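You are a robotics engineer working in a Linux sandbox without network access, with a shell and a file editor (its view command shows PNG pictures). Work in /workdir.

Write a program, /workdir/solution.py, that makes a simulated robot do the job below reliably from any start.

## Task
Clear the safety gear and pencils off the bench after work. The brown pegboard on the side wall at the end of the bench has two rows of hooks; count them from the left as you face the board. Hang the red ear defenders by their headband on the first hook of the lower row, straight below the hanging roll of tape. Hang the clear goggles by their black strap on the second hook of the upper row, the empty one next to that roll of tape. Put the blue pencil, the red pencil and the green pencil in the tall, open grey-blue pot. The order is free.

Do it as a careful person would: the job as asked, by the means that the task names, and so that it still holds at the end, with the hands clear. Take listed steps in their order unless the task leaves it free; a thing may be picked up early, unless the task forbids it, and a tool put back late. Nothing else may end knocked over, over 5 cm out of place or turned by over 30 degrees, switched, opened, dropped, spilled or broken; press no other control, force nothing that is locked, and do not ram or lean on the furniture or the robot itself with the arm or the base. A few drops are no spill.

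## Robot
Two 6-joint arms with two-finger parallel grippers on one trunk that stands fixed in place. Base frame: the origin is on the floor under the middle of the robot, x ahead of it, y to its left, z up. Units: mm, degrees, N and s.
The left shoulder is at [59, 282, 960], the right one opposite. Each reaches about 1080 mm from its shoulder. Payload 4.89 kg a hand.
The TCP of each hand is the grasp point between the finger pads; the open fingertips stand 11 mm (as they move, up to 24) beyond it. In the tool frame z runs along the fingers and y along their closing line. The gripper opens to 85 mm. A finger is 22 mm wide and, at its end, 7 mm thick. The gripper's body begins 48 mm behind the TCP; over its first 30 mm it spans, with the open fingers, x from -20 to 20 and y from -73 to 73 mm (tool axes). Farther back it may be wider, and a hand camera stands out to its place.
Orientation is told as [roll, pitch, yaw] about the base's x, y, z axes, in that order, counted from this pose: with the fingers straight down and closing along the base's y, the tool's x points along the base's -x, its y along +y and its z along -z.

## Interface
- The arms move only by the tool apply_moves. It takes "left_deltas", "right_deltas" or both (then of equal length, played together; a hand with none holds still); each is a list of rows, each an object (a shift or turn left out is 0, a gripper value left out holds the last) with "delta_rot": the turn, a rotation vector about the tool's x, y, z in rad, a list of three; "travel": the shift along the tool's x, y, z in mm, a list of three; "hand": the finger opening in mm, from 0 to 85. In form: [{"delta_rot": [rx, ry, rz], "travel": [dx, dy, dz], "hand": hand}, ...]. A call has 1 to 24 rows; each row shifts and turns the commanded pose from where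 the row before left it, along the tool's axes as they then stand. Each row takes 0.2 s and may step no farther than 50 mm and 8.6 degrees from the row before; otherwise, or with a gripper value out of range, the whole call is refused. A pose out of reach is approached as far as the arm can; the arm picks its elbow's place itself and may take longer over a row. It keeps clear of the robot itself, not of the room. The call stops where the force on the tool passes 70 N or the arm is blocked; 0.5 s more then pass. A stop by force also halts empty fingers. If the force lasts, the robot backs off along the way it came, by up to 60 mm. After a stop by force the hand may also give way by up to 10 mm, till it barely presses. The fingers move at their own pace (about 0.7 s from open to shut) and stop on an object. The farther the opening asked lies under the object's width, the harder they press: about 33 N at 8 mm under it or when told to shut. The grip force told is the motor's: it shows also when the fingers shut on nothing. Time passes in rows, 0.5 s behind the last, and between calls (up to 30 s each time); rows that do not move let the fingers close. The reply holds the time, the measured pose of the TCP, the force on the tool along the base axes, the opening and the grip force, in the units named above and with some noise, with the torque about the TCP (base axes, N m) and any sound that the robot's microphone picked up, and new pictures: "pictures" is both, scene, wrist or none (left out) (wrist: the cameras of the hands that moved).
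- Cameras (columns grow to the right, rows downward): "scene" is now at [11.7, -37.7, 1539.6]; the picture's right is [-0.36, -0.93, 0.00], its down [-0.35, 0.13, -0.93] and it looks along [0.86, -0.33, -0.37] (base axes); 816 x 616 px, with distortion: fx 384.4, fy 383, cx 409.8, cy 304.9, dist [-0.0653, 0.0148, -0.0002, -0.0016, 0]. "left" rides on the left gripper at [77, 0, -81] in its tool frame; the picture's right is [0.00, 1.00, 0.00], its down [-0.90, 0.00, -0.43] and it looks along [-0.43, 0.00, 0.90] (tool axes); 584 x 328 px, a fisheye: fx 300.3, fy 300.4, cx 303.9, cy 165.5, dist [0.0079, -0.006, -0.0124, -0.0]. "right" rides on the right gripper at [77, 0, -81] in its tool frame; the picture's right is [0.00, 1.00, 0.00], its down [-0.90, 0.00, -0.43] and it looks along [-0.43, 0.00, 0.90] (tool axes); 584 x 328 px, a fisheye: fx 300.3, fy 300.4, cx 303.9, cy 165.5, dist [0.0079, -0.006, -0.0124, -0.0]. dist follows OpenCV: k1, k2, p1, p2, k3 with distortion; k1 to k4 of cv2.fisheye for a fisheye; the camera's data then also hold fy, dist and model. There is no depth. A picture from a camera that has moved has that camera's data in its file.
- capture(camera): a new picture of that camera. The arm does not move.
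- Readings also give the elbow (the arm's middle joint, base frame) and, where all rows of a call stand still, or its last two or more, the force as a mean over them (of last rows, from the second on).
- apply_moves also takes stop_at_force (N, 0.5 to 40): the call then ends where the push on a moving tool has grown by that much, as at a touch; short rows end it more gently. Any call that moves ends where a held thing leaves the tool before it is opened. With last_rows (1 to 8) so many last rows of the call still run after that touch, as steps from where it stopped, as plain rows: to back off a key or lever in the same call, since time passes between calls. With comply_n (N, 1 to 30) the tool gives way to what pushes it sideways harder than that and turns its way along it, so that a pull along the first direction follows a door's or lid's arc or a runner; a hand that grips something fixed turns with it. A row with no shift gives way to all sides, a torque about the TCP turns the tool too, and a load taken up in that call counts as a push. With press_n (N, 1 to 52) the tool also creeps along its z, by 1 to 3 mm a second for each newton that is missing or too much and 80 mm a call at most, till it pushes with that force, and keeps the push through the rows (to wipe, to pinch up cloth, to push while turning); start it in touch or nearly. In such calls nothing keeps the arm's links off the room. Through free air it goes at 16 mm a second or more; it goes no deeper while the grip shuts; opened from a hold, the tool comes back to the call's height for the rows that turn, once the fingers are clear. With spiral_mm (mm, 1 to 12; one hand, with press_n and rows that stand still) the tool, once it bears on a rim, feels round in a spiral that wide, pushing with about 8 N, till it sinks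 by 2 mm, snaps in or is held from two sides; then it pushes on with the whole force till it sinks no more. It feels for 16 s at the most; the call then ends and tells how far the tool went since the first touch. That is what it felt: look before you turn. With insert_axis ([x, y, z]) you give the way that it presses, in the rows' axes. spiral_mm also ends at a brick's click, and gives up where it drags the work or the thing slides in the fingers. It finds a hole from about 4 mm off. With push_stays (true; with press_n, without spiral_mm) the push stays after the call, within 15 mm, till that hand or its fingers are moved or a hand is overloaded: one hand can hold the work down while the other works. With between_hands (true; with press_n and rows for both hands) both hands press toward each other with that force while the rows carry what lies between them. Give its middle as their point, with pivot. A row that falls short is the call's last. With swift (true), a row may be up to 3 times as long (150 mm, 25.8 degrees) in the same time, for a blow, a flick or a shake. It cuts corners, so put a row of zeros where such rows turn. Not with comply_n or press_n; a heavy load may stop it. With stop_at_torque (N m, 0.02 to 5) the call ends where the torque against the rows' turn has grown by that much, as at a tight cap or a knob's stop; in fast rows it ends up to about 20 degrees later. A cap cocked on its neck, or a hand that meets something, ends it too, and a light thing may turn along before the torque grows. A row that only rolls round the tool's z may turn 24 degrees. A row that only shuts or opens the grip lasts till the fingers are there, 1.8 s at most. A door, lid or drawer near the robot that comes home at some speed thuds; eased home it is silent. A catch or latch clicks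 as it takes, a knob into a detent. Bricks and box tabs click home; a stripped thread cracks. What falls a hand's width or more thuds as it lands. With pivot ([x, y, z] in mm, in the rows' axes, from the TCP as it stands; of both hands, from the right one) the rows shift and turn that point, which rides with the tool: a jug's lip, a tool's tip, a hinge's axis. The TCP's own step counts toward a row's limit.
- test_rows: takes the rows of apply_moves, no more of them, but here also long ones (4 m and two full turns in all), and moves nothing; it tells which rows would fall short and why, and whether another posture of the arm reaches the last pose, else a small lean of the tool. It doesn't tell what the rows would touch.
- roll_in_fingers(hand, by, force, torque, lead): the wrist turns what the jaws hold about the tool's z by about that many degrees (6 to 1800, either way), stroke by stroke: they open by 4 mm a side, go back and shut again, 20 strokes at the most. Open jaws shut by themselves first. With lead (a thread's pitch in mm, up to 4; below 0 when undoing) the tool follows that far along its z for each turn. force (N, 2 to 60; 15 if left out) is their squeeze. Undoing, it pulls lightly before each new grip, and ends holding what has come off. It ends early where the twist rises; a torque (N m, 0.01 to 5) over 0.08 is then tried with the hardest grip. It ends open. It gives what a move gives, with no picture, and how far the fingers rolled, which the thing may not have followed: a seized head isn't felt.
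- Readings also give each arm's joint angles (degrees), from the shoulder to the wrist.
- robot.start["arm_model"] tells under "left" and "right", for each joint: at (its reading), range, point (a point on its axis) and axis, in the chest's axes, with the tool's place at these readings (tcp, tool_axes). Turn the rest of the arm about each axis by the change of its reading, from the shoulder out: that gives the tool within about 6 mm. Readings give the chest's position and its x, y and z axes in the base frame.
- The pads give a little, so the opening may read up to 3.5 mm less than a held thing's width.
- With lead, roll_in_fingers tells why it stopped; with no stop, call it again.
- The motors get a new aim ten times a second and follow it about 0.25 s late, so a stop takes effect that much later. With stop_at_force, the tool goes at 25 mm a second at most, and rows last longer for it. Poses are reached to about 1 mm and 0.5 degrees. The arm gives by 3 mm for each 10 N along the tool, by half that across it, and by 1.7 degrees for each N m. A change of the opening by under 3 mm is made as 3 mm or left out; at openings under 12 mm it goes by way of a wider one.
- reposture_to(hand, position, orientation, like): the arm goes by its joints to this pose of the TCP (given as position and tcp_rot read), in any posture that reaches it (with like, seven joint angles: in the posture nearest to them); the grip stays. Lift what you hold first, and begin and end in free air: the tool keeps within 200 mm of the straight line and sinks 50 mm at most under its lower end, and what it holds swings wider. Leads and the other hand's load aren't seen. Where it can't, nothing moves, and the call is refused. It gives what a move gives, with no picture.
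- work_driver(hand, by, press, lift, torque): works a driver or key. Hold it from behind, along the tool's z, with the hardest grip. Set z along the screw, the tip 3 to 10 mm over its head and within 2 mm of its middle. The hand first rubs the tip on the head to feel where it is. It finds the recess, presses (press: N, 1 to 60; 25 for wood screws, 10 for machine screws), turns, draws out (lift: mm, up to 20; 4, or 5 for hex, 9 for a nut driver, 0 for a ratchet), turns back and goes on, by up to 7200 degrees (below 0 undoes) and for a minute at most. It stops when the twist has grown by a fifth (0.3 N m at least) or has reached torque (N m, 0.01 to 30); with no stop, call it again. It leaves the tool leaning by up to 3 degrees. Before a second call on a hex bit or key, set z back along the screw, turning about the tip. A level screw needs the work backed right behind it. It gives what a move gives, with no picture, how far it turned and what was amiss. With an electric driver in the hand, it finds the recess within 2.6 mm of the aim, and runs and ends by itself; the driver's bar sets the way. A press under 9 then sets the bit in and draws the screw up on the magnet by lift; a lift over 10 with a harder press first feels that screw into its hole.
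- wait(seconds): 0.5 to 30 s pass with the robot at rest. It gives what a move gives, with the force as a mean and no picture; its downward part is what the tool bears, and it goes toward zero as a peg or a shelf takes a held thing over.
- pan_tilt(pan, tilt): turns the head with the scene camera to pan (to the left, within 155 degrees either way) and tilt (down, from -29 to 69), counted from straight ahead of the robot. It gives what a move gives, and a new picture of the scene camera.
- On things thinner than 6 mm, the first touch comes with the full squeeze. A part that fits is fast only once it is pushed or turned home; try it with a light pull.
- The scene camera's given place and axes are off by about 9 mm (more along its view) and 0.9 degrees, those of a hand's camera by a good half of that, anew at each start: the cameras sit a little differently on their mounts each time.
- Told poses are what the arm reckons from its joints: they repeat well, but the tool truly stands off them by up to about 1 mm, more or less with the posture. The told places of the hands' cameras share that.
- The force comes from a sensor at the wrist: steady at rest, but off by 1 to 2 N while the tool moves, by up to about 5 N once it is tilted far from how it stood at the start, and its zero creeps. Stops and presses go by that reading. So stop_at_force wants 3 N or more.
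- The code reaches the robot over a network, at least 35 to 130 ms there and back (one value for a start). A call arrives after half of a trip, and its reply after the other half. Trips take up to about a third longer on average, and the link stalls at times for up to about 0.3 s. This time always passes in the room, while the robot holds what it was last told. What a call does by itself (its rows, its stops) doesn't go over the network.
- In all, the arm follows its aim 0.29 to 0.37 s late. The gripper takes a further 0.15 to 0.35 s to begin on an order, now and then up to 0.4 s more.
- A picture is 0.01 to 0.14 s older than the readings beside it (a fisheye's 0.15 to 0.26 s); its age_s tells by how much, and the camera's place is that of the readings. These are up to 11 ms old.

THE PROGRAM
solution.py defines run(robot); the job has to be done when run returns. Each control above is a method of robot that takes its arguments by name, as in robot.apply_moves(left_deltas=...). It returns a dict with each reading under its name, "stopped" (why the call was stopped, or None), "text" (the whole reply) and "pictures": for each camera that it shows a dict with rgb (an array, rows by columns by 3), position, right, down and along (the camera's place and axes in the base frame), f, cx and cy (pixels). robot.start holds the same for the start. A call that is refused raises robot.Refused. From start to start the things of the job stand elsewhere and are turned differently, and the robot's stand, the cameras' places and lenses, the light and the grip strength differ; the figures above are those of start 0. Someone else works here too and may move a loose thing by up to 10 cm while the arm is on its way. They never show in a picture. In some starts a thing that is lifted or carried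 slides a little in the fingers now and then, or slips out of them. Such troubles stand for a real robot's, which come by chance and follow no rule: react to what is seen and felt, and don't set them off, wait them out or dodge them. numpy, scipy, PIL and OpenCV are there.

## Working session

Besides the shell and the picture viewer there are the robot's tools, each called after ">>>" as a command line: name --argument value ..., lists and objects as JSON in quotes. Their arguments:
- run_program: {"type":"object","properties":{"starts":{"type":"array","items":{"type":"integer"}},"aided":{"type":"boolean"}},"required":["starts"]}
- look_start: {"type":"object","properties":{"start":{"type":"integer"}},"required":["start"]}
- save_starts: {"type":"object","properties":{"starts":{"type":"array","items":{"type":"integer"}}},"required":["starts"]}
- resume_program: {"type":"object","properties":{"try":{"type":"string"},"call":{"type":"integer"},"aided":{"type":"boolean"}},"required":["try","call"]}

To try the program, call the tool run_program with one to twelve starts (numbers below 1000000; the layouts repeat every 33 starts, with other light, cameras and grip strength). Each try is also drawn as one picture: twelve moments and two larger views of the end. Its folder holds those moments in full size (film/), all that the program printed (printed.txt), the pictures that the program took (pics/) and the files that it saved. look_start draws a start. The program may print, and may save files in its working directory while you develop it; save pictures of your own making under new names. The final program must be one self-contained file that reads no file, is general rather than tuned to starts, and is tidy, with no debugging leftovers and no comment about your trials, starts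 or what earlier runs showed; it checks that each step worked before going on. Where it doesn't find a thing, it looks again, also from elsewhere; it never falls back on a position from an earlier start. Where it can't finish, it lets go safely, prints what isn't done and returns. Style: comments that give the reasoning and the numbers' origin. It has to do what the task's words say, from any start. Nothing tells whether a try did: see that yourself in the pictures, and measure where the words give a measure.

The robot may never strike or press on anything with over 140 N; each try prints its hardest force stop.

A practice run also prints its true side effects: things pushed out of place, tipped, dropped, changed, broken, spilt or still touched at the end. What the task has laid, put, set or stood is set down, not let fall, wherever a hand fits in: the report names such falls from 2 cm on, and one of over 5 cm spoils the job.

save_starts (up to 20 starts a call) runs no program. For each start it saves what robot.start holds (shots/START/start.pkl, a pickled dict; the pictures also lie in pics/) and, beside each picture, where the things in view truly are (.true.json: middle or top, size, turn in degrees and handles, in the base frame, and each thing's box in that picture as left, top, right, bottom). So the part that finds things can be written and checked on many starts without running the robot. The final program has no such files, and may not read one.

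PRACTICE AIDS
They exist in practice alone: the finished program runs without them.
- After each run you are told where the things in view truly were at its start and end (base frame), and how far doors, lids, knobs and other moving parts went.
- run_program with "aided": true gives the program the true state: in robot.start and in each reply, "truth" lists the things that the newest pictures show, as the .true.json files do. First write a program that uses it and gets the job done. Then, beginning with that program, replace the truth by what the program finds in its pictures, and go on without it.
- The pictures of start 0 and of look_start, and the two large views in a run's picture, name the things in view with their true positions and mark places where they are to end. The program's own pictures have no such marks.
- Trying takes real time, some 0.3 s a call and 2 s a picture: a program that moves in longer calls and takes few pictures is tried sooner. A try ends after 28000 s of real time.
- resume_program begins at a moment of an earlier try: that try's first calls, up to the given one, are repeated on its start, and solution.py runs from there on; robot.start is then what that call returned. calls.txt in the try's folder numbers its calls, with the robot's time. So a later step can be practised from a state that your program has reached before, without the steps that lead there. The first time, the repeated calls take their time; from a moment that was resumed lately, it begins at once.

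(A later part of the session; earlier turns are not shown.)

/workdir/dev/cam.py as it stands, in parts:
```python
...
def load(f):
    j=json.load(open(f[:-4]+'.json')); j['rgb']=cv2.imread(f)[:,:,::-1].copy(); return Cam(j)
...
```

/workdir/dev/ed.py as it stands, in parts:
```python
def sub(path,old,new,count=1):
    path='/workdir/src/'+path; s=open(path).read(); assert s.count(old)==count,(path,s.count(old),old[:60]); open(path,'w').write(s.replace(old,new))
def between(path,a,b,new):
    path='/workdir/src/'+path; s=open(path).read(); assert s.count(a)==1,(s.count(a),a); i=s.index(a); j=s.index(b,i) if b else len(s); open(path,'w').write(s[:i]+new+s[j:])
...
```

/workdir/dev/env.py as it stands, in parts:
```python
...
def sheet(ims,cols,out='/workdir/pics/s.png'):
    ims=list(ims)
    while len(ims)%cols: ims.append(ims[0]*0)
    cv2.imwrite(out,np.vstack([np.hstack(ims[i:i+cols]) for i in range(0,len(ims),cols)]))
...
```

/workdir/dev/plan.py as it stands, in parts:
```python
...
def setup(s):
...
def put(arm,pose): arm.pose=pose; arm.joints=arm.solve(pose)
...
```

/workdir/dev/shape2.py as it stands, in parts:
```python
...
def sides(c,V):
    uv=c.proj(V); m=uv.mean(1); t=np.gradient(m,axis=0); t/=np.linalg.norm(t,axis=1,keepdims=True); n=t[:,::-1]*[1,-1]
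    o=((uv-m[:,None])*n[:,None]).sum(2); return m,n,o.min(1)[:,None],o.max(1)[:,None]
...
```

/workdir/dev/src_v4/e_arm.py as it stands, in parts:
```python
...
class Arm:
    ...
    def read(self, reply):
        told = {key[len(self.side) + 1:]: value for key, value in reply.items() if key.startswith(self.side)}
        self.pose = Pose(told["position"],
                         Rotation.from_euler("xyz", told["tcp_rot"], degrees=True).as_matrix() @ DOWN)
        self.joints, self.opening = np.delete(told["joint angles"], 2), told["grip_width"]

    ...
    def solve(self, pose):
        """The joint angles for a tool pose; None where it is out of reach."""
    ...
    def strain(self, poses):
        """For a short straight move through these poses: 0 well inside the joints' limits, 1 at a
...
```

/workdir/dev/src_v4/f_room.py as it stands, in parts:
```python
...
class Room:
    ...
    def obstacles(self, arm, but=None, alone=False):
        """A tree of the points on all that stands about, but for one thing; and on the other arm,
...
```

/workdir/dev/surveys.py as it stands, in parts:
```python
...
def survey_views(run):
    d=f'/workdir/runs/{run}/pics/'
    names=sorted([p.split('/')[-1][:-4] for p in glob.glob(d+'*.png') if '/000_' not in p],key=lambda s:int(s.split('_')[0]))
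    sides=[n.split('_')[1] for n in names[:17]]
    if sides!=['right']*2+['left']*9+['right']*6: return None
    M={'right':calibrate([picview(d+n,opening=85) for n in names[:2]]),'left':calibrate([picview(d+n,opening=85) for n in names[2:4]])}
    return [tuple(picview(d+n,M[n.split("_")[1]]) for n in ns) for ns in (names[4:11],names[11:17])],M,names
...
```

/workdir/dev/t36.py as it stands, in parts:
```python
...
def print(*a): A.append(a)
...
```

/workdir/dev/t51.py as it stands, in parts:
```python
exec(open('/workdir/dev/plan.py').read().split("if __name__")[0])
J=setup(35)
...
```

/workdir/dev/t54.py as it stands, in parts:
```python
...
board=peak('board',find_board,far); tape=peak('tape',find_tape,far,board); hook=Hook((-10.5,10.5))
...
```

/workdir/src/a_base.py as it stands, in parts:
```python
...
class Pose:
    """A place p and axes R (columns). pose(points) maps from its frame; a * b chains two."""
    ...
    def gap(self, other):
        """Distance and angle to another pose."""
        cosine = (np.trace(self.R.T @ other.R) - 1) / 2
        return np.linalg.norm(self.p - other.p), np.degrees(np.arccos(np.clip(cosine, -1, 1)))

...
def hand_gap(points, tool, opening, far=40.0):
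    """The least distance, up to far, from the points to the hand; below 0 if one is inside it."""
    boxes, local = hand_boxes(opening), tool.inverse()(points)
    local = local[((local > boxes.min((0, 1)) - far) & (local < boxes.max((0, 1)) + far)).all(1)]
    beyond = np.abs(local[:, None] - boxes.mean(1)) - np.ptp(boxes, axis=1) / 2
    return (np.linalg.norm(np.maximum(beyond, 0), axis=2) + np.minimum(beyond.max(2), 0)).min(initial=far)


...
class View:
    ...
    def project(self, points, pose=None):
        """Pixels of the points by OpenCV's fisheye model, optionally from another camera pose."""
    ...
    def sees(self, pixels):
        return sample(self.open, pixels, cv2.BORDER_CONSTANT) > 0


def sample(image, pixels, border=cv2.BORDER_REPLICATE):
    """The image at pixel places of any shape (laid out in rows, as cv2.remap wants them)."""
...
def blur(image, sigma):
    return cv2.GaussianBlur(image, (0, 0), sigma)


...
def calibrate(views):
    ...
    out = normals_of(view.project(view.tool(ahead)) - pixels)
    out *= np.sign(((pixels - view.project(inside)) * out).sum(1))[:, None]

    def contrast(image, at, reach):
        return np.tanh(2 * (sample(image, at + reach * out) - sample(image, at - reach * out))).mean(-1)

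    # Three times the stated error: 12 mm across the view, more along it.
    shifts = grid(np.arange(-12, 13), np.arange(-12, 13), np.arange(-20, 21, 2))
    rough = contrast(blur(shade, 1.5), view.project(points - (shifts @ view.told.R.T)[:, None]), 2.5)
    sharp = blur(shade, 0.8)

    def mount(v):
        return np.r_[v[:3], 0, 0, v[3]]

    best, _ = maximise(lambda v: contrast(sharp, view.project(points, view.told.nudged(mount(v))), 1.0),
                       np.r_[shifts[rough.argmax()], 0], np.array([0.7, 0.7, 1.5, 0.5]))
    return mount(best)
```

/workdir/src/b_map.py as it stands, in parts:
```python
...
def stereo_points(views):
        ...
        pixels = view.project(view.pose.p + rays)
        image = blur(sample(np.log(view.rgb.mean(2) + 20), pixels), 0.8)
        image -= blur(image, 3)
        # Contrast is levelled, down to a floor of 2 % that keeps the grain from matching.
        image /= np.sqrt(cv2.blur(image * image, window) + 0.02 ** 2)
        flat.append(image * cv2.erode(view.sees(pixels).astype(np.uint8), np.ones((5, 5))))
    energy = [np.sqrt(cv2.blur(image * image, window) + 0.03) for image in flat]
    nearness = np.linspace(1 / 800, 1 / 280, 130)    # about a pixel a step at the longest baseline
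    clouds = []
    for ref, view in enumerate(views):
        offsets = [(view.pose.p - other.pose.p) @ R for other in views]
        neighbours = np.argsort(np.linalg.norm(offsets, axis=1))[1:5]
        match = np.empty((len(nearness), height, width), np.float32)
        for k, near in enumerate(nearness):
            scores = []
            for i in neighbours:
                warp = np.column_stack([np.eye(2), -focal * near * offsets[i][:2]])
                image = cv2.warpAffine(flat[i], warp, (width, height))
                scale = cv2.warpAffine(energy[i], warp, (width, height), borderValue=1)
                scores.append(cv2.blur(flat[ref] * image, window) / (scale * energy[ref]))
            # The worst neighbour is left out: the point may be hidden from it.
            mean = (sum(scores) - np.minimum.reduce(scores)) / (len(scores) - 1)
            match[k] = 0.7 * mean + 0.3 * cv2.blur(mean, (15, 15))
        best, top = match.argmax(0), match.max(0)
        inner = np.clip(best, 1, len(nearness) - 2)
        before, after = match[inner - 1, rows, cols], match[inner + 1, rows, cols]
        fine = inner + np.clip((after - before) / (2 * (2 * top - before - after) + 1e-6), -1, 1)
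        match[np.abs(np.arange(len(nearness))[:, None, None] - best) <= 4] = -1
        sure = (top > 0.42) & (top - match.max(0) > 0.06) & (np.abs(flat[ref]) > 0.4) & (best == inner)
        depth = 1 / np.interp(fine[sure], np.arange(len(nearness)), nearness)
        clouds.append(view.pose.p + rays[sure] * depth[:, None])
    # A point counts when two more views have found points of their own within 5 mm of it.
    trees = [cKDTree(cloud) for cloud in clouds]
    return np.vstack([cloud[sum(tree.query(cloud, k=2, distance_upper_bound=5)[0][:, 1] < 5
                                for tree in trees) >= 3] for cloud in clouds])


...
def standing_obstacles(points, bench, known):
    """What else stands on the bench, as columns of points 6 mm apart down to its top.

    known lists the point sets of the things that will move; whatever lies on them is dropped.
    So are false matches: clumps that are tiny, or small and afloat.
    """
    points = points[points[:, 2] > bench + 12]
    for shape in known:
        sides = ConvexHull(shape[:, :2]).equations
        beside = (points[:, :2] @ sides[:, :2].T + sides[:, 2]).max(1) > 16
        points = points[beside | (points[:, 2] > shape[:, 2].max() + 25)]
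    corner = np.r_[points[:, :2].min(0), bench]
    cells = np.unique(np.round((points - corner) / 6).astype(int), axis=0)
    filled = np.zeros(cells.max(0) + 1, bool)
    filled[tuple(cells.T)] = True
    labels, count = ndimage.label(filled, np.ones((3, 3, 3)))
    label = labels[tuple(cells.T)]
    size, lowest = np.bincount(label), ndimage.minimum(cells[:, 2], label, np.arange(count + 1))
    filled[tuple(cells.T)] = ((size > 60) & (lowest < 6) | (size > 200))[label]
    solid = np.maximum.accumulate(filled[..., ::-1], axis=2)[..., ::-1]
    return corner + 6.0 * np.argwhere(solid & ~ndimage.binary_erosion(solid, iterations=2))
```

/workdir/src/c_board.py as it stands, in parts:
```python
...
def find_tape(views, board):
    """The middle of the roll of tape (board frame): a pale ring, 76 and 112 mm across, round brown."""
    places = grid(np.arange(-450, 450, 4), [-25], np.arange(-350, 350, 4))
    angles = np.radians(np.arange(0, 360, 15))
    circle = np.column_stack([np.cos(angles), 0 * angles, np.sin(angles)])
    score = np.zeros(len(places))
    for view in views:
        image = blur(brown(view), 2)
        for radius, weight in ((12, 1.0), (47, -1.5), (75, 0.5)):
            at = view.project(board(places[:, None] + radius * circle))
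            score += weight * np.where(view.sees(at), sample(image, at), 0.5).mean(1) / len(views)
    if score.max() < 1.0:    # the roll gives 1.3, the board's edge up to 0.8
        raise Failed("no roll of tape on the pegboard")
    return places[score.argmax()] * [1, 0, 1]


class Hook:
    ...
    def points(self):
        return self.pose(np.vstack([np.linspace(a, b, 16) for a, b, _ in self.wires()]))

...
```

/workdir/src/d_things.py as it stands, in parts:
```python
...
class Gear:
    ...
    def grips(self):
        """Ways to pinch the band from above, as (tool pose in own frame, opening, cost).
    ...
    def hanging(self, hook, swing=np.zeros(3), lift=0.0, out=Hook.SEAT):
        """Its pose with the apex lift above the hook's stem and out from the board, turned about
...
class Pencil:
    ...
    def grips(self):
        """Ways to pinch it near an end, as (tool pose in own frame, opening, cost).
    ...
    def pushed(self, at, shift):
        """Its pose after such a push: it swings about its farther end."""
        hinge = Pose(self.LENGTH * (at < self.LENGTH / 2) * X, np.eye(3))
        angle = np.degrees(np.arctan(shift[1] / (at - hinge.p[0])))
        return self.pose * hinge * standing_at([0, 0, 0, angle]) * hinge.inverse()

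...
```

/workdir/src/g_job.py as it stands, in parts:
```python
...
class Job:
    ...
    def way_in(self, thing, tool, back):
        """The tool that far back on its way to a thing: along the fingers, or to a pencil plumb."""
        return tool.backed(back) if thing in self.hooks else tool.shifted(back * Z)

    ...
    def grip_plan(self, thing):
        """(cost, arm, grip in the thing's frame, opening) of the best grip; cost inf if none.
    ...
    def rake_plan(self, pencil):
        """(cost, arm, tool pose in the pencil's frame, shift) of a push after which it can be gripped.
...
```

```bash
cd /workdir && python - <<'EOF'
exec(open('/workdir/dev/ed.py').read())
sub(B,"match = np.empty((len(nearness), height, width), np.float32)","match = np.empty((len(nearness), height, width), np.int16)    # in 1 / 10000, to spare memory")
between(B,"            match[k] = 0.7 * mean","        depth = 1 /",'''            match[k] = 7000 * mean + 3000 * cv2.blur(mean, (15, 15))
        best = np.array([match[:, row].argmax(0) for row in range(height)])
        inner = np.clip(best, 1, len(nearness) - 2)
        before, top, after = (match[inner + step, rows, cols] / 1e4 for step in (-1, 0, 1))
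        fine = inner + np.clip((after - before) / (2 * (2 * top - before - after) + 1e-6), -1, 1)
        for step in range(-4, 5):    # with the peak struck out, the best of the rest is its rival
            match[np.clip(best + step, 0, len(nearness) - 1), rows, cols] = 0
        sure = (top > 0.42) & (top - match.max(0) / 1e4 > 0.06) & (np.abs(flat[ref]) > 0.4) & (best == inner)
''')
# one volume for all views
sub(B,"        match = np.empty((len(nearness), height, width), np.int16)    # in 1 / 10000, to spare memory\n","")
sub(B,"    clouds = []\n","    match = np.empty((len(nearness), height, width), np.int16)    # in 1 / 10000, to spare memory\n    clouds = []\n")
sub(B,"""        sides = ConvexHull(shape[:, :2]).equations
        beside = (points[:, :2] @ sides[:, :2].T + sides[:, 2]).max(1) > 16
""","""        beside = np.any([points[:, :2] @ side[:2] + side[2] > 16 for side in ConvexHull(shape[:, :2]).equations], 0)
""")
sub(C,"""        for radius, weight in ((12, 1.0), (47, -1.5), (75, 0.5)):
            at = view.project(board(places[:, None] + radius * circle))
            score += weight * np.where(view.sees(at), sample(image, at), 0.5).mean(1) / len(views)
""","""        for (radius, weight), spoke in itertools.product(((12, 1.0), (47, -1.5), (75, 0.5)), circle):
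            at = view.project(board(places + radius * spoke))
            score += weight * np.where(view.sees(at), sample(image, at), 0.5) / (len(views) * len(circle))
""")
sub(A,"""    rough = contrast(blur(shade, 1.5), view.project(points - (shifts @ view.told.R.T)[:, None]), 2.5)
    sharp = blur(shade, 0.8)
""","""    soft, sharp = blur(shade, 1.5), blur(shade, 0.8)
    rough = np.hstack([contrast(soft, view.project(points - (part @ view.told.R.T)[:, None]), 2.5)
                       for part in np.array_split(shifts, 10)])
""")
EOF
python dev/t54.py; python - <<'EOF'
s=open('/workdir/src/b_map.py').read()
open('/workdir/src/b_map.py','w').write(s.rstrip('\n')+'\n\n\n') if not open('/workdir/src/c_board.py').read().startswith('\n\n') else None
EOF
head -c 80 src/c_board.py | od -c | head -2; tail -c 30 src/b_map.py | od -c; cat dev/final.py
```

```text
base 96.272
calibrate      peak 44 MB 0.6s rss 144
stereo         peak 124 MB 9.9s rss 276
stereo         peak 119 MB 7.8s rss 277
489610 [810.51890415 -33.6107407  898.417029  ]
ear defenders  peak 25 MB 1.1s rss 277
goggles        peak 25 MB 1.2s rss 277
pot            peak 39 MB 1.0s rss 277
blue pencil    peak 44 MB 0.6s rss 277
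red pencil     peak 44 MB 0.7s rss 277
green pencil   peak 44 MB 0.7s rss 277
map            peak 39 MB 0.3s rss 277
board          peak 7 MB 1.6s rss 277
tape           peak 7 MB 0.5s rss 277
hook           peak 7 MB 0.5s rss 277
hook near      peak 33 MB 1.1s rss 277
0000000  \n   #       -   -   -   -   -   -   -   -   -   -   -   -   -
0000020   -   -   -   -   -   -   -   -   -   -   -   -   -   -   -   -
0000000   o   s   i   o   n   (   s   o   l   i   d   ,       i   t   e
0000020   r   a   t   i   o   n   s   =   2   )   )  \n  \n  \n
0000036
import glob,re
s=''.join(open(f).read() for f in sorted(glob.glob('/workdir/src/*.py')))
s=re.sub(r'(?m)^ *print\("   .*\n','',s)
s=re.sub(r'\n{4,}','\n\n\n',s)
open('/workdir/solution.py','w').write(s)
```

```bash
cd /workdir && cat > dev/t55.py <<'EOF'
exec(open('/workdir/dev/surveys.py').read().split("if __name__")[0])
P,F,bench,front,poses,board=pickle.load(open('/tmp/s159.pkl','rb'))
def crop(P,k=4):
    m=(P[:,0]>620)&(P[:,0]<950)&(P[:,1]>220)&(P[:,1]<600); P=P[m]; P=P[np.argsort(P[:,2])]
    im=np.zeros((330*k//2,380*k//2,3),np.uint8); col=cv2.applyColorMap(np.clip((P[:,2]-845)*2,0,255).astype(np.uint8),cv2.COLORMAP_TURBO)[:,0]
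    for p,c in zip(P,col): cv2.circle(im,(int((600-p[1])*k/2),int((950-p[0])*k/2)),1 if len(P)>20000 else 4,c.tolist(),-1)
    a=Pose(*poses[5]); e=a([0*X,175*X]); cv2.line(im,*[(int((600-p[1])*k/2),int((950-p[0])*k/2)) for p in e],(255,255,255),2)
    return im
H,M,names=survey_views('022_start159')
pic=cv2.resize(H[0][0].rgb[20:250,160:425,::-1].astype(np.uint8),(760,660),interpolation=cv2.INTER_CUBIC)[::-1,::-1]
sheet([crop(P),crop(F),crop(np.load('/workdir/runs/015_start60/fixed.npy')),np.ascontiguousarray(pic)],2)
print(poses[5])
EOF
python dev/t55.py
```

```text
(array([793.4911453 , 288.49998238, 854.99758256]), array([[-0.00747664, -0.99997205,  0.        ],
       [ 0.99997205, -0.00747664,  0.        ],
       [ 0.        ,  0.        ,  1.        ]]))
```

View /workdir/pics/s.png

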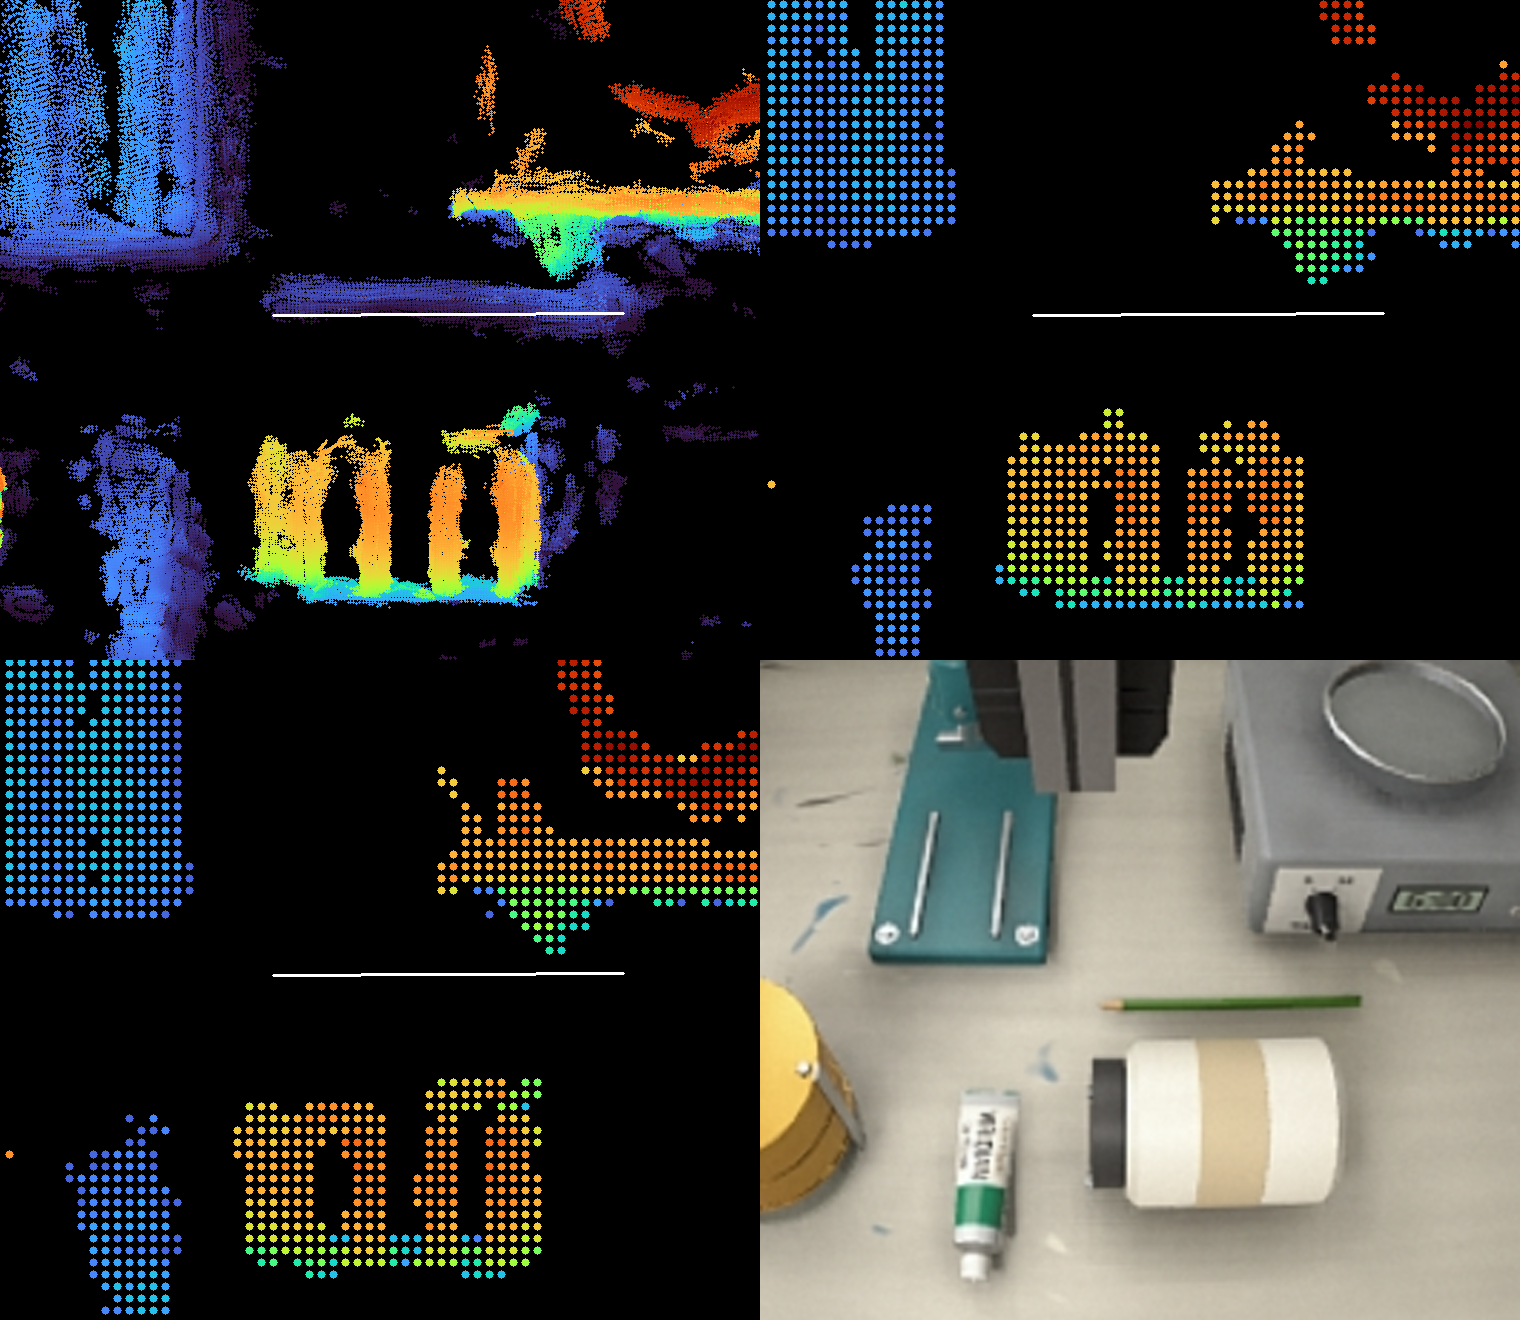

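```bash
cd /workdir && cat > dev/t56.py <<'EOF'
exec(open('/workdir/dev/plan.py').read().split("if __name__")[0])
P,F,bench,front,poses,board=pickle.load(open('/tmp/s159.pkl','rb'))
J=setup(27); J.room.fixed=F; J.room.bench=bench; J.room.front=front
for g in J.hooks: g.pose=g.hanging(J.hooks[g]); J.todo.remove(g)
for a in J.arms: put(a,a.home); a.opening=8
J.pencils[0].pose=J.pencils[1].pose=None; p=J.pencils[2]; p.pose=lying=Pose(*poses[5])
tree=J.room.obstacles(J.left,p,alone=True)
def show():
    for grip,o,c in p.grips():
        if o==22 and abs(grip.p[0]-148)<15:
            ps=[J.way_in(p,p.pose*grip,b) for b in (0,25,70,140)]
            print('  ',grip.p.round(),o,round(c,1),'strain',round(J.left.strain(ps),2),'gaps',[round(J.room.gap(tree,J.left,q,o),1) for q in ps],'hand',round(hand_gap(tree.data,ps[0],o),1),J.left.solve(ps[0]))
show()
for L in (25,35,45):
    p.pose=lying; p.pose=p.pushed(150,-L*Y); print(L,J.grip_plan(p)[0],p.pose(148*X).round()); show()
p.pose=lying
t=time.time()
try: print(J.rake_plan(p))
except Failed as e: print(e)
print(time.time()-t)
EOF
python dev/t56.py; grep -A12 "green" runs/015_start60/log.txt | tail -20
```

```text
   [148.  -0.  21.] 22 0.8 strain 0.0 gaps [np.float64(-5.1), np.float64(9.5), np.float64(27.8), np.float64(40.0)] hand -5.1 [-13.77265594  39.06157857  76.68755047 114.35950741  84.1625658
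  76.58487423]
   [148.   0.  20.] 22 1.1 strain 0.0 gaps [np.float64(-5.2), np.float64(9.5), np.float64(26.8), np.float64(40.0)] hand -5.2 [-11.79188013  39.08129094  76.99683173 116.07812267  90.
  78.63650384]
   [149.  -0.  22.] 22 1.2 strain 0.0 gaps [np.float64(-3.0), np.float64(9.8), np.float64(28.7), np.float64(40.0)] hand -3.0 [-16.3514159   39.42917096  76.12688963 111.64300476  76.54747283
  73.61529414]
   [148.   0.  22.] 22 2.2 strain 0.0 gaps [np.float64(-5.1), np.float64(9.5), np.float64(27.1), np.float64(40.0)] hand -5.1 [ -9.13164306  39.31375233  77.10547843 117.63751202  97.90728942
  81.21253764]
25 1.1209308159851772 [817. 435. 855.]
   [148.  -0.  21.] 22 0.8 strain 0.0 gaps [np.float64(11.3), np.float64(23.8), np.float64(40.0), np.float64(40.0)] hand 11.3 [-13.09342175  42.68161225  70.00774463 110.42224324  84.44335339
  67.76260508]
   [148.   0.  20.] 22 1.1 strain 0.0 gaps [np.float64(7.8), np.float64(21.3), np.float64(40.0), np.float64(40.0)] hand 7.8 [-11.27085571  42.22194072  71.41283947 113.63478019  90.
  69.69520604]
   [149.  -0.  22.] 22 1.2 strain 0.0 gaps [np.float64(17.5), np.float64(26.9), np.float64(40.0), np.float64(40.0)] hand 17.5 [-15.43889891  43.71318726  67.93137346 105.74755851  77.27997794
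  64.86930167]
   [148.   0.  22.] 22 2.2 strain 0.0 gaps [np.float64(5.8), np.float64(20.5), np.float64(40.0), np.float64(40.0)] hand 5.8 [ -8.7928677   41.85756609  72.92508339 117.24629659  97.61355461
  72.00924094]
35 0.8326922513750943 [826. 433. 855.]
   [148.  -0.  21.] 22 0.8 strain 0.0 gaps [np.float64(18.5), np.float64(31.2), np.float64(40.0), np.float64(40.0)] hand 18.5 [-12.75323873  44.12521692  67.31639134 108.85471895  84.58447171
  64.41875625]
   [148.   0.  20.] 22 1.1 strain 0.0 gaps [np.float64(15.0), np.float64(28.9), np.float64(40.0), np.float64(40.0)] hand 15.0 [-10.99928521  43.46301605  69.17728935 112.64030541  90.
  66.29507644]
   [149.  -0.  22.] 22 1.2 strain 0.0 gaps [np.float64(24.3), np.float64(34.8), np.float64(40.0), np.float64(40.0)] hand 24.3 [-15.00136761  45.4475081   64.59150969 103.42651264  77.63243788
  61.57575304]
   [148.   0.  22.] 22 2.2 strain 0.0 gaps [np.float64(12.9), np.float64(27.2), np.float64(40.0), np.float64(40.0)] hand 12.9 [ -8.60421333  42.85413231  71.25803126 117.03595597  97.44981041
  68.49975775]
45 0.826925185459467 [835. 431. 855.]
   [148.  -0.  21.] 22 0.8 strain 0.0 gaps [np.float64(26.9), np.float64(36.1), np.float64(40.0), np.float64(40.0)] hand 26.9 [-12.38599807  45.5455399   64.65371539 107.3137555   84.73717527
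  61.21049863]
   [148.   0.  20.] 22 1.1 strain 0.0 gaps [np.float64(23.3), np.float64(34.3), np.float64(40.0), np.float64(40.0)] hand 23.3 [-10.70174653  44.67649927  66.97635592 111.65285519  90.
  63.0273932 ]
   [149.  -0.  22.] 22 1.2 strain 0.0 gaps [np.float64(32.4), np.float64(37.7), np.float64(37.8), np.float64(40.0)] hand 32.4 [-14.53690643  47.1718505   61.25803179 101.15284326  78.0074553
  58.42684656]
   [148.   0.  22.] 22 2.2 strain 0.0 gaps [np.float64(18.9), np.float64(28.3), np.float64(40.0), np.float64(40.0)] hand 18.9 [ -8.39266787  43.82270858  69.62264005 116.80167821  97.26605255
  65.12330641]
(np.float64(6.161427466511222), <__main__.Arm object at 0x7f95dbf18050>, <__main__.Pose object at 0x7f95dbf0b7d0>, array([-24.99930124,  -0.18691602,   0.        ]))
12.453994035720825
[265]    aligned green pencil 0.54 1.0 0
[269]    aligned green pencil 0.72 1.0 -4
[271]    aligned green pencil 0.76 1.0 2
[273]    stopped: stopped in row 7 (left hand): the force on the tool changed by as much as was asked
[274]    reach green pencil left [ 0.8 -0.1  2.7] [148.  -0.  21.] 16
[275]    width 8.3
[282]    find pot 0.92 0.81 [756.3 -34.4]
[282]    held green pencil 0.39 [ 0. -1.]
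[285]    stopped: stopped in row 13 (left hand): the force on the tool changed by as much as was asked
[285]    felt True [-13.8  16.3   9. ] -50.0
[286]    find pot 0.83 0.72 [756.4 -34.2]
[294]    find pot 0.75 0.7 [762.3 -25.9]
[294]    in pot green pencil 460 -0.27
[299]    hangs ear defenders 0.75
[302]    hangs goggles 0.81
[306]    find pot 0.76 0.7 [762.1 -25.9]
[306]    in pot blue pencil 468 0.12
[306]    in pot red pencil 443 -0.41
[306]    in pot green pencil 469 -0.27
[307] All done.
```

```bash
cd /workdir; ls; wc -l src/*.py; cat dev/t56.py; echo ------; cat dev/t54.py; ls /tmp/s159.pkl; free -m
```

```text
dev
pics
runs
shots
solution.py
src
start0
tab.py
  252 src/a_base.py
   83 src/b_map.py
  116 src/c_board.py
  469 src/d_things.py
  113 src/e_arm.py
   87 src/f_room.py
  557 src/g_job.py
 1677 total
exec(open('/workdir/dev/plan.py').read().split("if __name__")[0])
P,F,bench,front,poses,board=pickle.load(open('/tmp/s159.pkl','rb'))
J=setup(27); J.room.fixed=F; J.room.bench=bench; J.room.front=front
for g in J.hooks: g.pose=g.hanging(J.hooks[g]); J.todo.remove(g)
for a in J.arms: put(a,a.home); a.opening=8
J.pencils[0].pose=J.pencils[1].pose=None; p=J.pencils[2]; p.pose=lying=Pose(*poses[5])
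tree=J.room.obstacles(J.left,p,alone=True)
def show():
    for grip,o,c in p.grips():
        if o==22 and abs(grip.p[0]-148)<15:
            ps=[J.way_in(p,p.pose*grip,b) for b in (0,25,70,140)]
            print('  ',grip.p.round(),o,round(c,1),'strain',round(J.left.strain(ps),2),'gaps',[round(J.room.gap(tree,J.left,q,o),1) for q in ps],'hand',round(hand_gap(tree.data,ps[0],o),1),J.left.solve(ps[0]))
show()
for L in (25,35,45):
    p.pose=lying; p.pose=p.pushed(150,-L*Y); print(L,J.grip_plan(p)[0],p.pose(148*X).round()); show()
p.pose=lying
t=time.time()
try: print(J.rake_plan(p))
except Failed as e: print(e)
print(time.time()-t)
------
exec(open('/workdir/dev/surveys.py').read().split("if __name__")[0])
import tracemalloc,resource,io,contextlib
class FR:
    def __init__(s,st): s.start=st
def peak(name,f,*a):
    tracemalloc.start(); t=time.time()
    with contextlib.redirect_stdout(io.StringIO()): r=f(*a)
    print(f'{name:14s} peak {tracemalloc.get_traced_memory()[1]/1e6:.0f} MB {time.time()-t:.1f}s rss {resource.getrusage(0).ru_maxrss/1e3:.0f}'); tracemalloc.stop(); return r
print('base',resource.getrusage(0).ru_maxrss/1e3)
run='022_start159'; H,M,names=peak('calibrate',survey_views,run); d=f'/workdir/runs/{run}/pics/'
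J=Job(FR(pickle.load(open(f'/workdir/shots/27/start.pkl','rb')))); room=J.room
P=np.vstack([peak('stereo',stereo_points,v) for v in H]); room.bench=bench_height(P); room.front=np.percentile(P[np.abs(P[:,2]-room.bench)<4,0],5); print(len(P),P.mean(0))
halves=[(v,(520, min(ys) - 175), (980, max(ys) + 130)) for v,ys in zip(H,Job.HALVES)]
for t in room.things: peak(t.name,J.find,t,*halves[t in J.hooks])
room.fixed=peak('map',standing_obstacles,P,room.bench,[t.pose(t.points) for t in room.things])
V=[picview(d+n,M['right'],85) for n in names[17:31]]; far=V[:3]
board=peak('board',find_board,far); tape=peak('tape',find_tape,far,board); hook=Hook((-10.5,10.5))
rough,_=peak('hook',hook.search,far,board,tape+(-15,0,-280),tape+(15,0,-90),3); m=board.inverse()(rough.p); peak('hook near',hook.search,V[3:8],board,m-[28,12,28],m+[28,12,28],2)
pickle.dump((P,room.fixed,room.bench,room.front,[(t.pose.p,t.pose.R) for t in room.things],(board.p,board.R)),open('/tmp/s159.pkl','wb'))
/tmp/s159.pkl
               total        used        free      shared  buff/cache   available
Mem:            3984         320        3492          13         399        3664
Swap:              0           0           0
```

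```bash
cd /workdir; cat src/a_*.py src/b_*.py
```

```text
"""Hang the ear defenders and the goggles on the pegboard; stand three pencils in the pot.

Plan: calibrate both hand cameras on their own fingertips, map the bench by stereo, find the two
hooks, then pick and place one thing at a time. Each thing is found again just before it is
gripped, each placing is felt and then looked at, and what failed is tried again.
Units: mm, degrees and N, in the base frame unless said otherwise.
"""
import functools
import itertools

import cv2
import numpy as np
from scipy import ndimage
from scipy.optimize import minimize
from scipy.spatial import ConvexHull, cKDTree
from scipy.spatial.transform import Rotation

X, Y, Z = np.eye(3)


class Failed(Exception):
    """A step did not work; the text tells which."""


# ---------------------------------------------------------------- geometry

def unit(v):
    v = np.asarray(v, float)
    return v / np.linalg.norm(v, axis=-1, keepdims=True)


def turn(axis, degrees):
    return cv2.Rodrigues(unit(axis) * np.radians(degrees))[0]


def heading(azimuth, elevation=0.0):
    a, e = np.radians([azimuth, elevation])
    return np.array([np.cos(a) * np.cos(e), np.sin(a) * np.cos(e), np.sin(e)])


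def axes_from(z, x):
    """Right-handed axes (columns) with this z, and their x as near to the given x as can be."""
    z = unit(z)
    x = unit(x - z * (x @ z))
    return np.column_stack([x, np.cross(z, x), z])


def grid(*ranges):
    return np.stack(np.meshgrid(*ranges, indexing="ij"), -1).reshape(-1, len(ranges)).astype(float)


def maximise(score, start, steps):
    """Local search from start; steps give the scale of each variable."""
    start = np.asarray(start, float)
    simplex = np.vstack([np.zeros(len(start)), np.eye(len(start))])
    found = minimize(lambda v: -score(start + v * steps), simplex[0], method="Nelder-Mead",
                     options=dict(initial_simplex=simplex, xatol=0.03, fatol=1e-4))
    return start + found.x * steps, -found.fun


class Pose:
    """A place p and axes R (columns). pose(points) maps from its frame; a * b chains two."""

    def __init__(self, p, R):
        self.p, self.R = np.asarray(p, float), np.asarray(R, float)

    def __call__(self, points):
        return np.asarray(points, float) @ self.R.T + self.p

    def __mul__(self, other):
        return Pose(self(other.p), self.R @ other.R)

    def inverse(self):
        return Pose(-self.R.T @ self.p, self.R.T)

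    def shifted(self, by):
        return Pose(self.p + by, self.R)

    def backed(self, by):
        """Drawn back along its own z."""
        return self.shifted(-by * self.R[:, 2])

    def nudged(self, change):
        """Shifted along, then turned about, its own axes: six numbers."""
        return self * Pose(change[:3], cv2.Rodrigues(np.radians(change[3:]))[0])

    def gap(self, other):
        """Distance and angle to another pose."""
        cosine = (np.trace(self.R.T @ other.R) - 1) / 2
        return np.linalg.norm(self.p - other.p), np.degrees(np.arccos(np.clip(cosine, -1, 1)))

    def toward(self, other, share):
        swing = Rotation.from_matrix(self.R.T @ other.R).as_rotvec()
        return Pose(self.p + share * (other.p - self.p), self.R @ cv2.Rodrigues(swing * share)[0])


DOWN = np.diag([-1.0, 1.0, -1.0])    # tool axes at roll = pitch = yaw = 0
# The hand camera in the tool frame (robot's data); its axes are the picture's right, down, along.
HAND_CAMERA = Pose([77, 0, -81], axes_from([-0.43, 0, 0.90], Y))


def aim_camera(eye, along, top):
    """The tool pose that puts its camera at eye, looking along, the picture's top toward top."""
    return Pose(eye, axes_from(along, np.cross(along, top))) * HAND_CAMERA.inverse()


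# ---------------------------------------------------------------- gripper shape

PAD_HALF = 11.0    # a finger is 22 mm wide


def tip_reach(opening):
    """The fingertips swing on an arc: 11 mm beyond the TCP when open, 24 mm when shut."""
    return 24.0 - 13.0 * (max(opening - 10.0, 0.0) / 75.0) ** 2


def finger_boxes(opening):
    """Boxes (low corner, high corner; tool frame) round pad, finger back and links of each side."""
    inner, tip = opening / 2, tip_reach(opening)
    boxes = [((-PAD_HALF, inner, tip - 38), (PAD_HALF, inner + 8, tip)),
             ((-8, inner, tip - 38), (8, inner + 15, tip - 10)),
             ((-15, inner, -48), (15, inner + 28, tip - 38)),
             ((-20, 0, -78), (20, 63 + opening / 8.5, -48))]
    boxes = np.array(boxes, float)
    return np.vstack([boxes, boxes * [1, -1, 1]])


# Behind the palm, from pictures: the round wrist (three boxes), a housing and the camera's stalk.
WRIST_BOXES = np.array([((-39, -20, -242), (39, 20, -78)), ((-20, -39, -242), (20, 39, -78)),
                        ((-31, -31, -242), (31, 31, -78)), ((-62, -18, -115), (-30, 18, -78)),
                        ((35, -16, -116), (100, 16, -72))], float)


def hand_boxes(opening):
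    return np.vstack([finger_boxes(opening), WRIST_BOXES])


def box_corners(boxes):
    """The eight corners of each box, in one list."""
    low, high = np.reshape(boxes, (-1, 2, 1, 3)).swapaxes(0, 1)
    return (low + (high - low) * grid([0, 1], [0, 1], [0, 1])).reshape(-1, 3)


def hand_gap(points, tool, opening, far=40.0):
    """The least distance, up to far, from the points to the hand; below 0 if one is inside it."""
    boxes, local = hand_boxes(opening), tool.inverse()(points)
    local = local[((local > boxes.min((0, 1)) - far) & (local < boxes.max((0, 1)) + far)).all(1)]
    beyond = np.abs(local[:, None] - boxes.mean(1)) - np.ptp(boxes, axis=1) / 2
    return (np.linalg.norm(np.maximum(beyond, 0), axis=2) + np.minimum(beyond.max(2), 0)).min(initial=far)


# ---------------------------------------------------------------- cameras

class View:
    """A hand camera's picture. mount corrects its told place; tool and opening mask the fingers."""

    def __init__(self, picture, mount, tool, opening):
        self.rgb = np.asarray(picture["rgb"], np.float32)
        axes = np.column_stack([picture["right"], picture["down"], picture["along"]])
        self.told = Pose(picture["position"], Rotation.from_matrix(axes).as_matrix())
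        self.pose, self.tool = self.told.nudged(mount), tool
        self.K = np.array([[picture["f"], 0, picture["cx"]], [0, picture["fy"], picture["cy"]], [0, 0, 1.0]])
        self.dist = np.asarray(picture["dist"], float)
        # Log brightness: its differences do not depend on the exposure.
        self.shade = np.log(self.rgb.max(2) + 10)
        # The pixels to be used. The lens's image circle ends a little over one focal length out.
        self.open = np.zeros(self.shade.shape, np.uint8)
        cv2.circle(self.open, (int(picture["cx"]), int(picture["cy"])), int(picture["f"]), 1, -1)
        for box in finger_boxes(opening):
            self.hide(tool(box_corners(box)))

    def hide(self, corners):
        """Marks what a convex body covers, and 3 px round it, as not to be used."""
        hull = cv2.convexHull(np.round(self.project(corners)).astype(np.int32))
        cv2.fillConvexPoly(self.open, hull, 0)
        cv2.polylines(self.open, [hull], True, 0, 6)

    def project(self, points, pose=None):
        """Pixels of the points by OpenCV's fisheye model, optionally from another camera pose."""
        pose, d = pose or self.pose, self.dist
        x, y, z = np.moveaxis((points - pose.p) @ pose.R, -1, 0)
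        r = np.hypot(x, y) + 1e-9
        t = np.minimum(np.arctan2(r, z), 1.4)    # beyond this the polynomial would fold back
        t2 = t * t
        k = t * (1 + t2 * (d[0] + t2 * (d[1] + t2 * (d[2] + t2 * d[3])))) / r
        return np.stack([self.K[0, 0] * k * x + self.K[0, 2], self.K[1, 1] * k * y + self.K[1, 2]], -1)

    def rays(self, pixels):
        flat = cv2.fisheye.undistortPoints(np.asarray(pixels, float).reshape(-1, 1, 2), self.K, self.dist)[:, 0]
        return unit(np.column_stack([flat, np.ones(len(flat))]) @ self.pose.R.T)

    def sees(self, pixels):
        return sample(self.open, pixels, cv2.BORDER_CONSTANT) > 0


def sample(image, pixels, border=cv2.BORDER_REPLICATE):
    """The image at pixel places of any shape (laid out in rows, as cv2.remap wants them)."""
    shape, count = pixels.shape[:-1], pixels[..., 0].size
    rows = np.zeros((-(-count // 256) * 256, 2), np.float32)
    rows[:count] = pixels.reshape(-1, 2)
    values = cv2.remap(image, rows.reshape(-1, 256, 2), None, cv2.INTER_LINEAR, borderMode=border)
    return values.reshape((-1,) + image.shape[2:])[:count].reshape(shape + image.shape[2:])


def blur(image, sigma):
    return cv2.GaussianBlur(image, (0, 0), sigma)


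def normals_of(tangents):
    return unit(tangents + 1e-9)[..., ::-1] * [1, -1]


# Straight pieces of one fully open finger's outline as its camera sees it (tool frame): the pad's
# end, its far edge, the finger's back, the tip and the knuckle.
FINGER_EDGES = np.array([[(8, 42.6, 11.3), (-6, 42.6, 11.3)], [(-10.2, 42.6, 4), (-10.2, 42.6, -23)],
                         [(6.5, 57, -2), (6.5, 57, -19)], [(11, 46, 10), (11, 43, 10)],
                         [(13.5, 52, -28), (13.5, 55, -30)]])


def calibrate(views):
    """How a hand camera sits off its told place, from the dark open fingers against the room.

    Shift and roll are found. What is left, about 0.5 degrees of tilt, is then nil at the
    fingertips and 1 mm at twice their distance.
    """
    view = views[0]
    shade = np.log(np.mean([v.rgb.mean(2) for v in views], 0) + 10)
    share = np.linspace(0, 1, 6)[:, None, None]
    ends = [(FINGER_EDGES[:, 0] * (1 - s) + FINGER_EDGES[:, 1] * s).reshape(-1, 3)
            for s in (share, share + 0.01)]
    points, ahead = (np.vstack([e, e * [1, -1, 1]]) for e in ends)
    inside = view.tool(np.sign(points) * [0, 45, 0] - 12 * Z)
    points, pixels = view.tool(points), view.project(view.tool(points))
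    out = normals_of(view.project(view.tool(ahead)) - pixels)
    out *= np.sign(((pixels - view.project(inside)) * out).sum(1))[:, None]

    def contrast(image, at, reach):
        return np.tanh(2 * (sample(image, at + reach * out) - sample(image, at - reach * out))).mean(-1)

    # Three times the stated error: 12 mm across the view, more along it.
    shifts = grid(np.arange(-12, 13), np.arange(-12, 13), np.arange(-20, 21, 2))
    soft, sharp = blur(shade, 1.5), blur(shade, 0.8)
    rough = np.hstack([contrast(soft, view.project(points - (part @ view.told.R.T)[:, None]), 2.5)
                       for part in np.array_split(shifts, 10)])

    def mount(v):
        return np.r_[v[:3], 0, 0, v[3]]

    best, _ = maximise(lambda v: contrast(sharp, view.project(points, view.told.nudged(mount(v))), 1.0),
                       np.r_[shifts[rough.argmax()], 0], np.array([0.7, 0.7, 1.5, 0.5]))
    return mount(best)


# ---------------------------------------------------------------- stereo map of the bench

@functools.lru_cache(maxsize=2)
def stereo_points(views):
    """3-D points on edges and texture, from views that differ only by shifts across their axis.

    All are redrawn as pinhole pictures with the same axes; a depth is then a plain shift between
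    two of them, and the depth at which the neighbours match best is taken.
    """
    R, focal, (width, height) = views[0].pose.R, 290.0, (600, 370)
    rows, cols = np.mgrid[:height, :width]
    centre = np.array([width / 2, height / 2 + 10])
    rays = np.dstack([(cols - centre[0]) / focal, (rows - centre[1]) / focal, np.ones(rows.shape)]) @ R.T
    window, flat = (7, 7), []
    for view in views:
        pixels = view.project(view.pose.p + rays)
        image = blur(sample(np.log(view.rgb.mean(2) + 20), pixels), 0.8)
        image -= blur(image, 3)
        # Contrast is levelled, down to a floor of 2 % that keeps the grain from matching.
        image /= np.sqrt(cv2.blur(image * image, window) + 0.02 ** 2)
        flat.append(image * cv2.erode(view.sees(pixels).astype(np.uint8), np.ones((5, 5))))
    energy = [np.sqrt(cv2.blur(image * image, window) + 0.03) for image in flat]
    nearness = np.linspace(1 / 800, 1 / 280, 130)    # about a pixel a step at the longest baseline
    match = np.empty((len(nearness), height, width), np.int16)    # in 1 / 10000, to spare memory
    clouds = []
    for ref, view in enumerate(views):
        offsets = [(view.pose.p - other.pose.p) @ R for other in views]
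        neighbours = np.argsort(np.linalg.norm(offsets, axis=1))[1:5]
        for k, near in enumerate(nearness):
            scores = []
            for i in neighbours:
                warp = np.column_stack([np.eye(2), -focal * near * offsets[i][:2]])
                image = cv2.warpAffine(flat[i], warp, (width, height))
                scale = cv2.warpAffine(energy[i], warp, (width, height), borderValue=1)
                scores.append(cv2.blur(flat[ref] * image, window) / (scale * energy[ref]))
            # The worst neighbour is left out: the point may be hidden from it.
            mean = (sum(scores) - np.minimum.reduce(scores)) / (len(scores) - 1)
            match[k] = 7000 * mean + 3000 * cv2.blur(mean, (15, 15))
        best = np.array([match[:, row].argmax(0) for row in range(height)])
        inner = np.clip(best, 1, len(nearness) - 2)
        before, top, after = (match[inner + step, rows, cols] / 1e4 for step in (-1, 0, 1))
        fine = inner + np.clip((after - before) / (2 * (2 * top - before - after) + 1e-6), -1, 1)
        for step in range(-4, 5):    # with the peak struck out, the best of the rest is its rival
            match[np.clip(best + step, 0, len(nearness) - 1), rows, cols] = 0
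        sure = (top > 0.42) & (top - match.max(0) / 1e4 > 0.06) & (np.abs(flat[ref]) > 0.4) & (best == inner)
        depth = 1 / np.interp(fine[sure], np.arange(len(nearness)), nearness)
        clouds.append(view.pose.p + rays[sure] * depth[:, None])
    # A point counts when two more views have found points of their own within 5 mm of it.
    trees = [cKDTree(cloud) for cloud in clouds]
    return np.vstack([cloud[sum(tree.query(cloud, k=2, distance_upper_bound=5)[0][:, 1] < 5
                                for tree in trees) >= 3] for cloud in clouds])


def bench_height(points):
    """Stains, pencils and the bench's own edge make its top the commonest height."""
    counts, edges = np.histogram(points[:, 2], np.arange(600, 1100, 1.0))
    level = edges[ndimage.gaussian_filter1d(counts.astype(float), 2).argmax()] + 0.5
    return float(np.median(points[np.abs(points[:, 2] - level) < 4, 2]))


def standing_obstacles(points, bench, known):
    """What else stands on the bench, as columns of points 6 mm apart down to its top.

    known lists the point sets of the things that will move; whatever lies on them is dropped.
    So are false matches: clumps that are tiny, or small and afloat.
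    """
    points = points[points[:, 2] > bench + 12]
    for shape in known:
        beside = np.any([points[:, :2] @ side[:2] + side[2] > 16 for side in ConvexHull(shape[:, :2]).equations], 0)
        points = points[beside | (points[:, 2] > shape[:, 2].max() + 25)]
    corner = np.r_[points[:, :2].min(0), bench]
    cells = np.unique(np.round((points - corner) / 6).astype(int), axis=0)
    filled = np.zeros(cells.max(0) + 1, bool)
    filled[tuple(cells.T)] = True
    labels, count = ndimage.label(filled, np.ones((3, 3, 3)))
    label = labels[tuple(cells.T)]
    size, lowest = np.bincount(label), ndimage.minimum(cells[:, 2], label, np.arange(count + 1))
    filled[tuple(cells.T)] = ((size > 60) & (lowest < 6) | (size > 200))[label]
    solid = np.maximum.accumulate(filled[..., ::-1], axis=2)[..., ::-1]
    return corner + 6.0 * np.argwhere(solid & ~ndimage.binary_erosion(solid, iterations=2))
```

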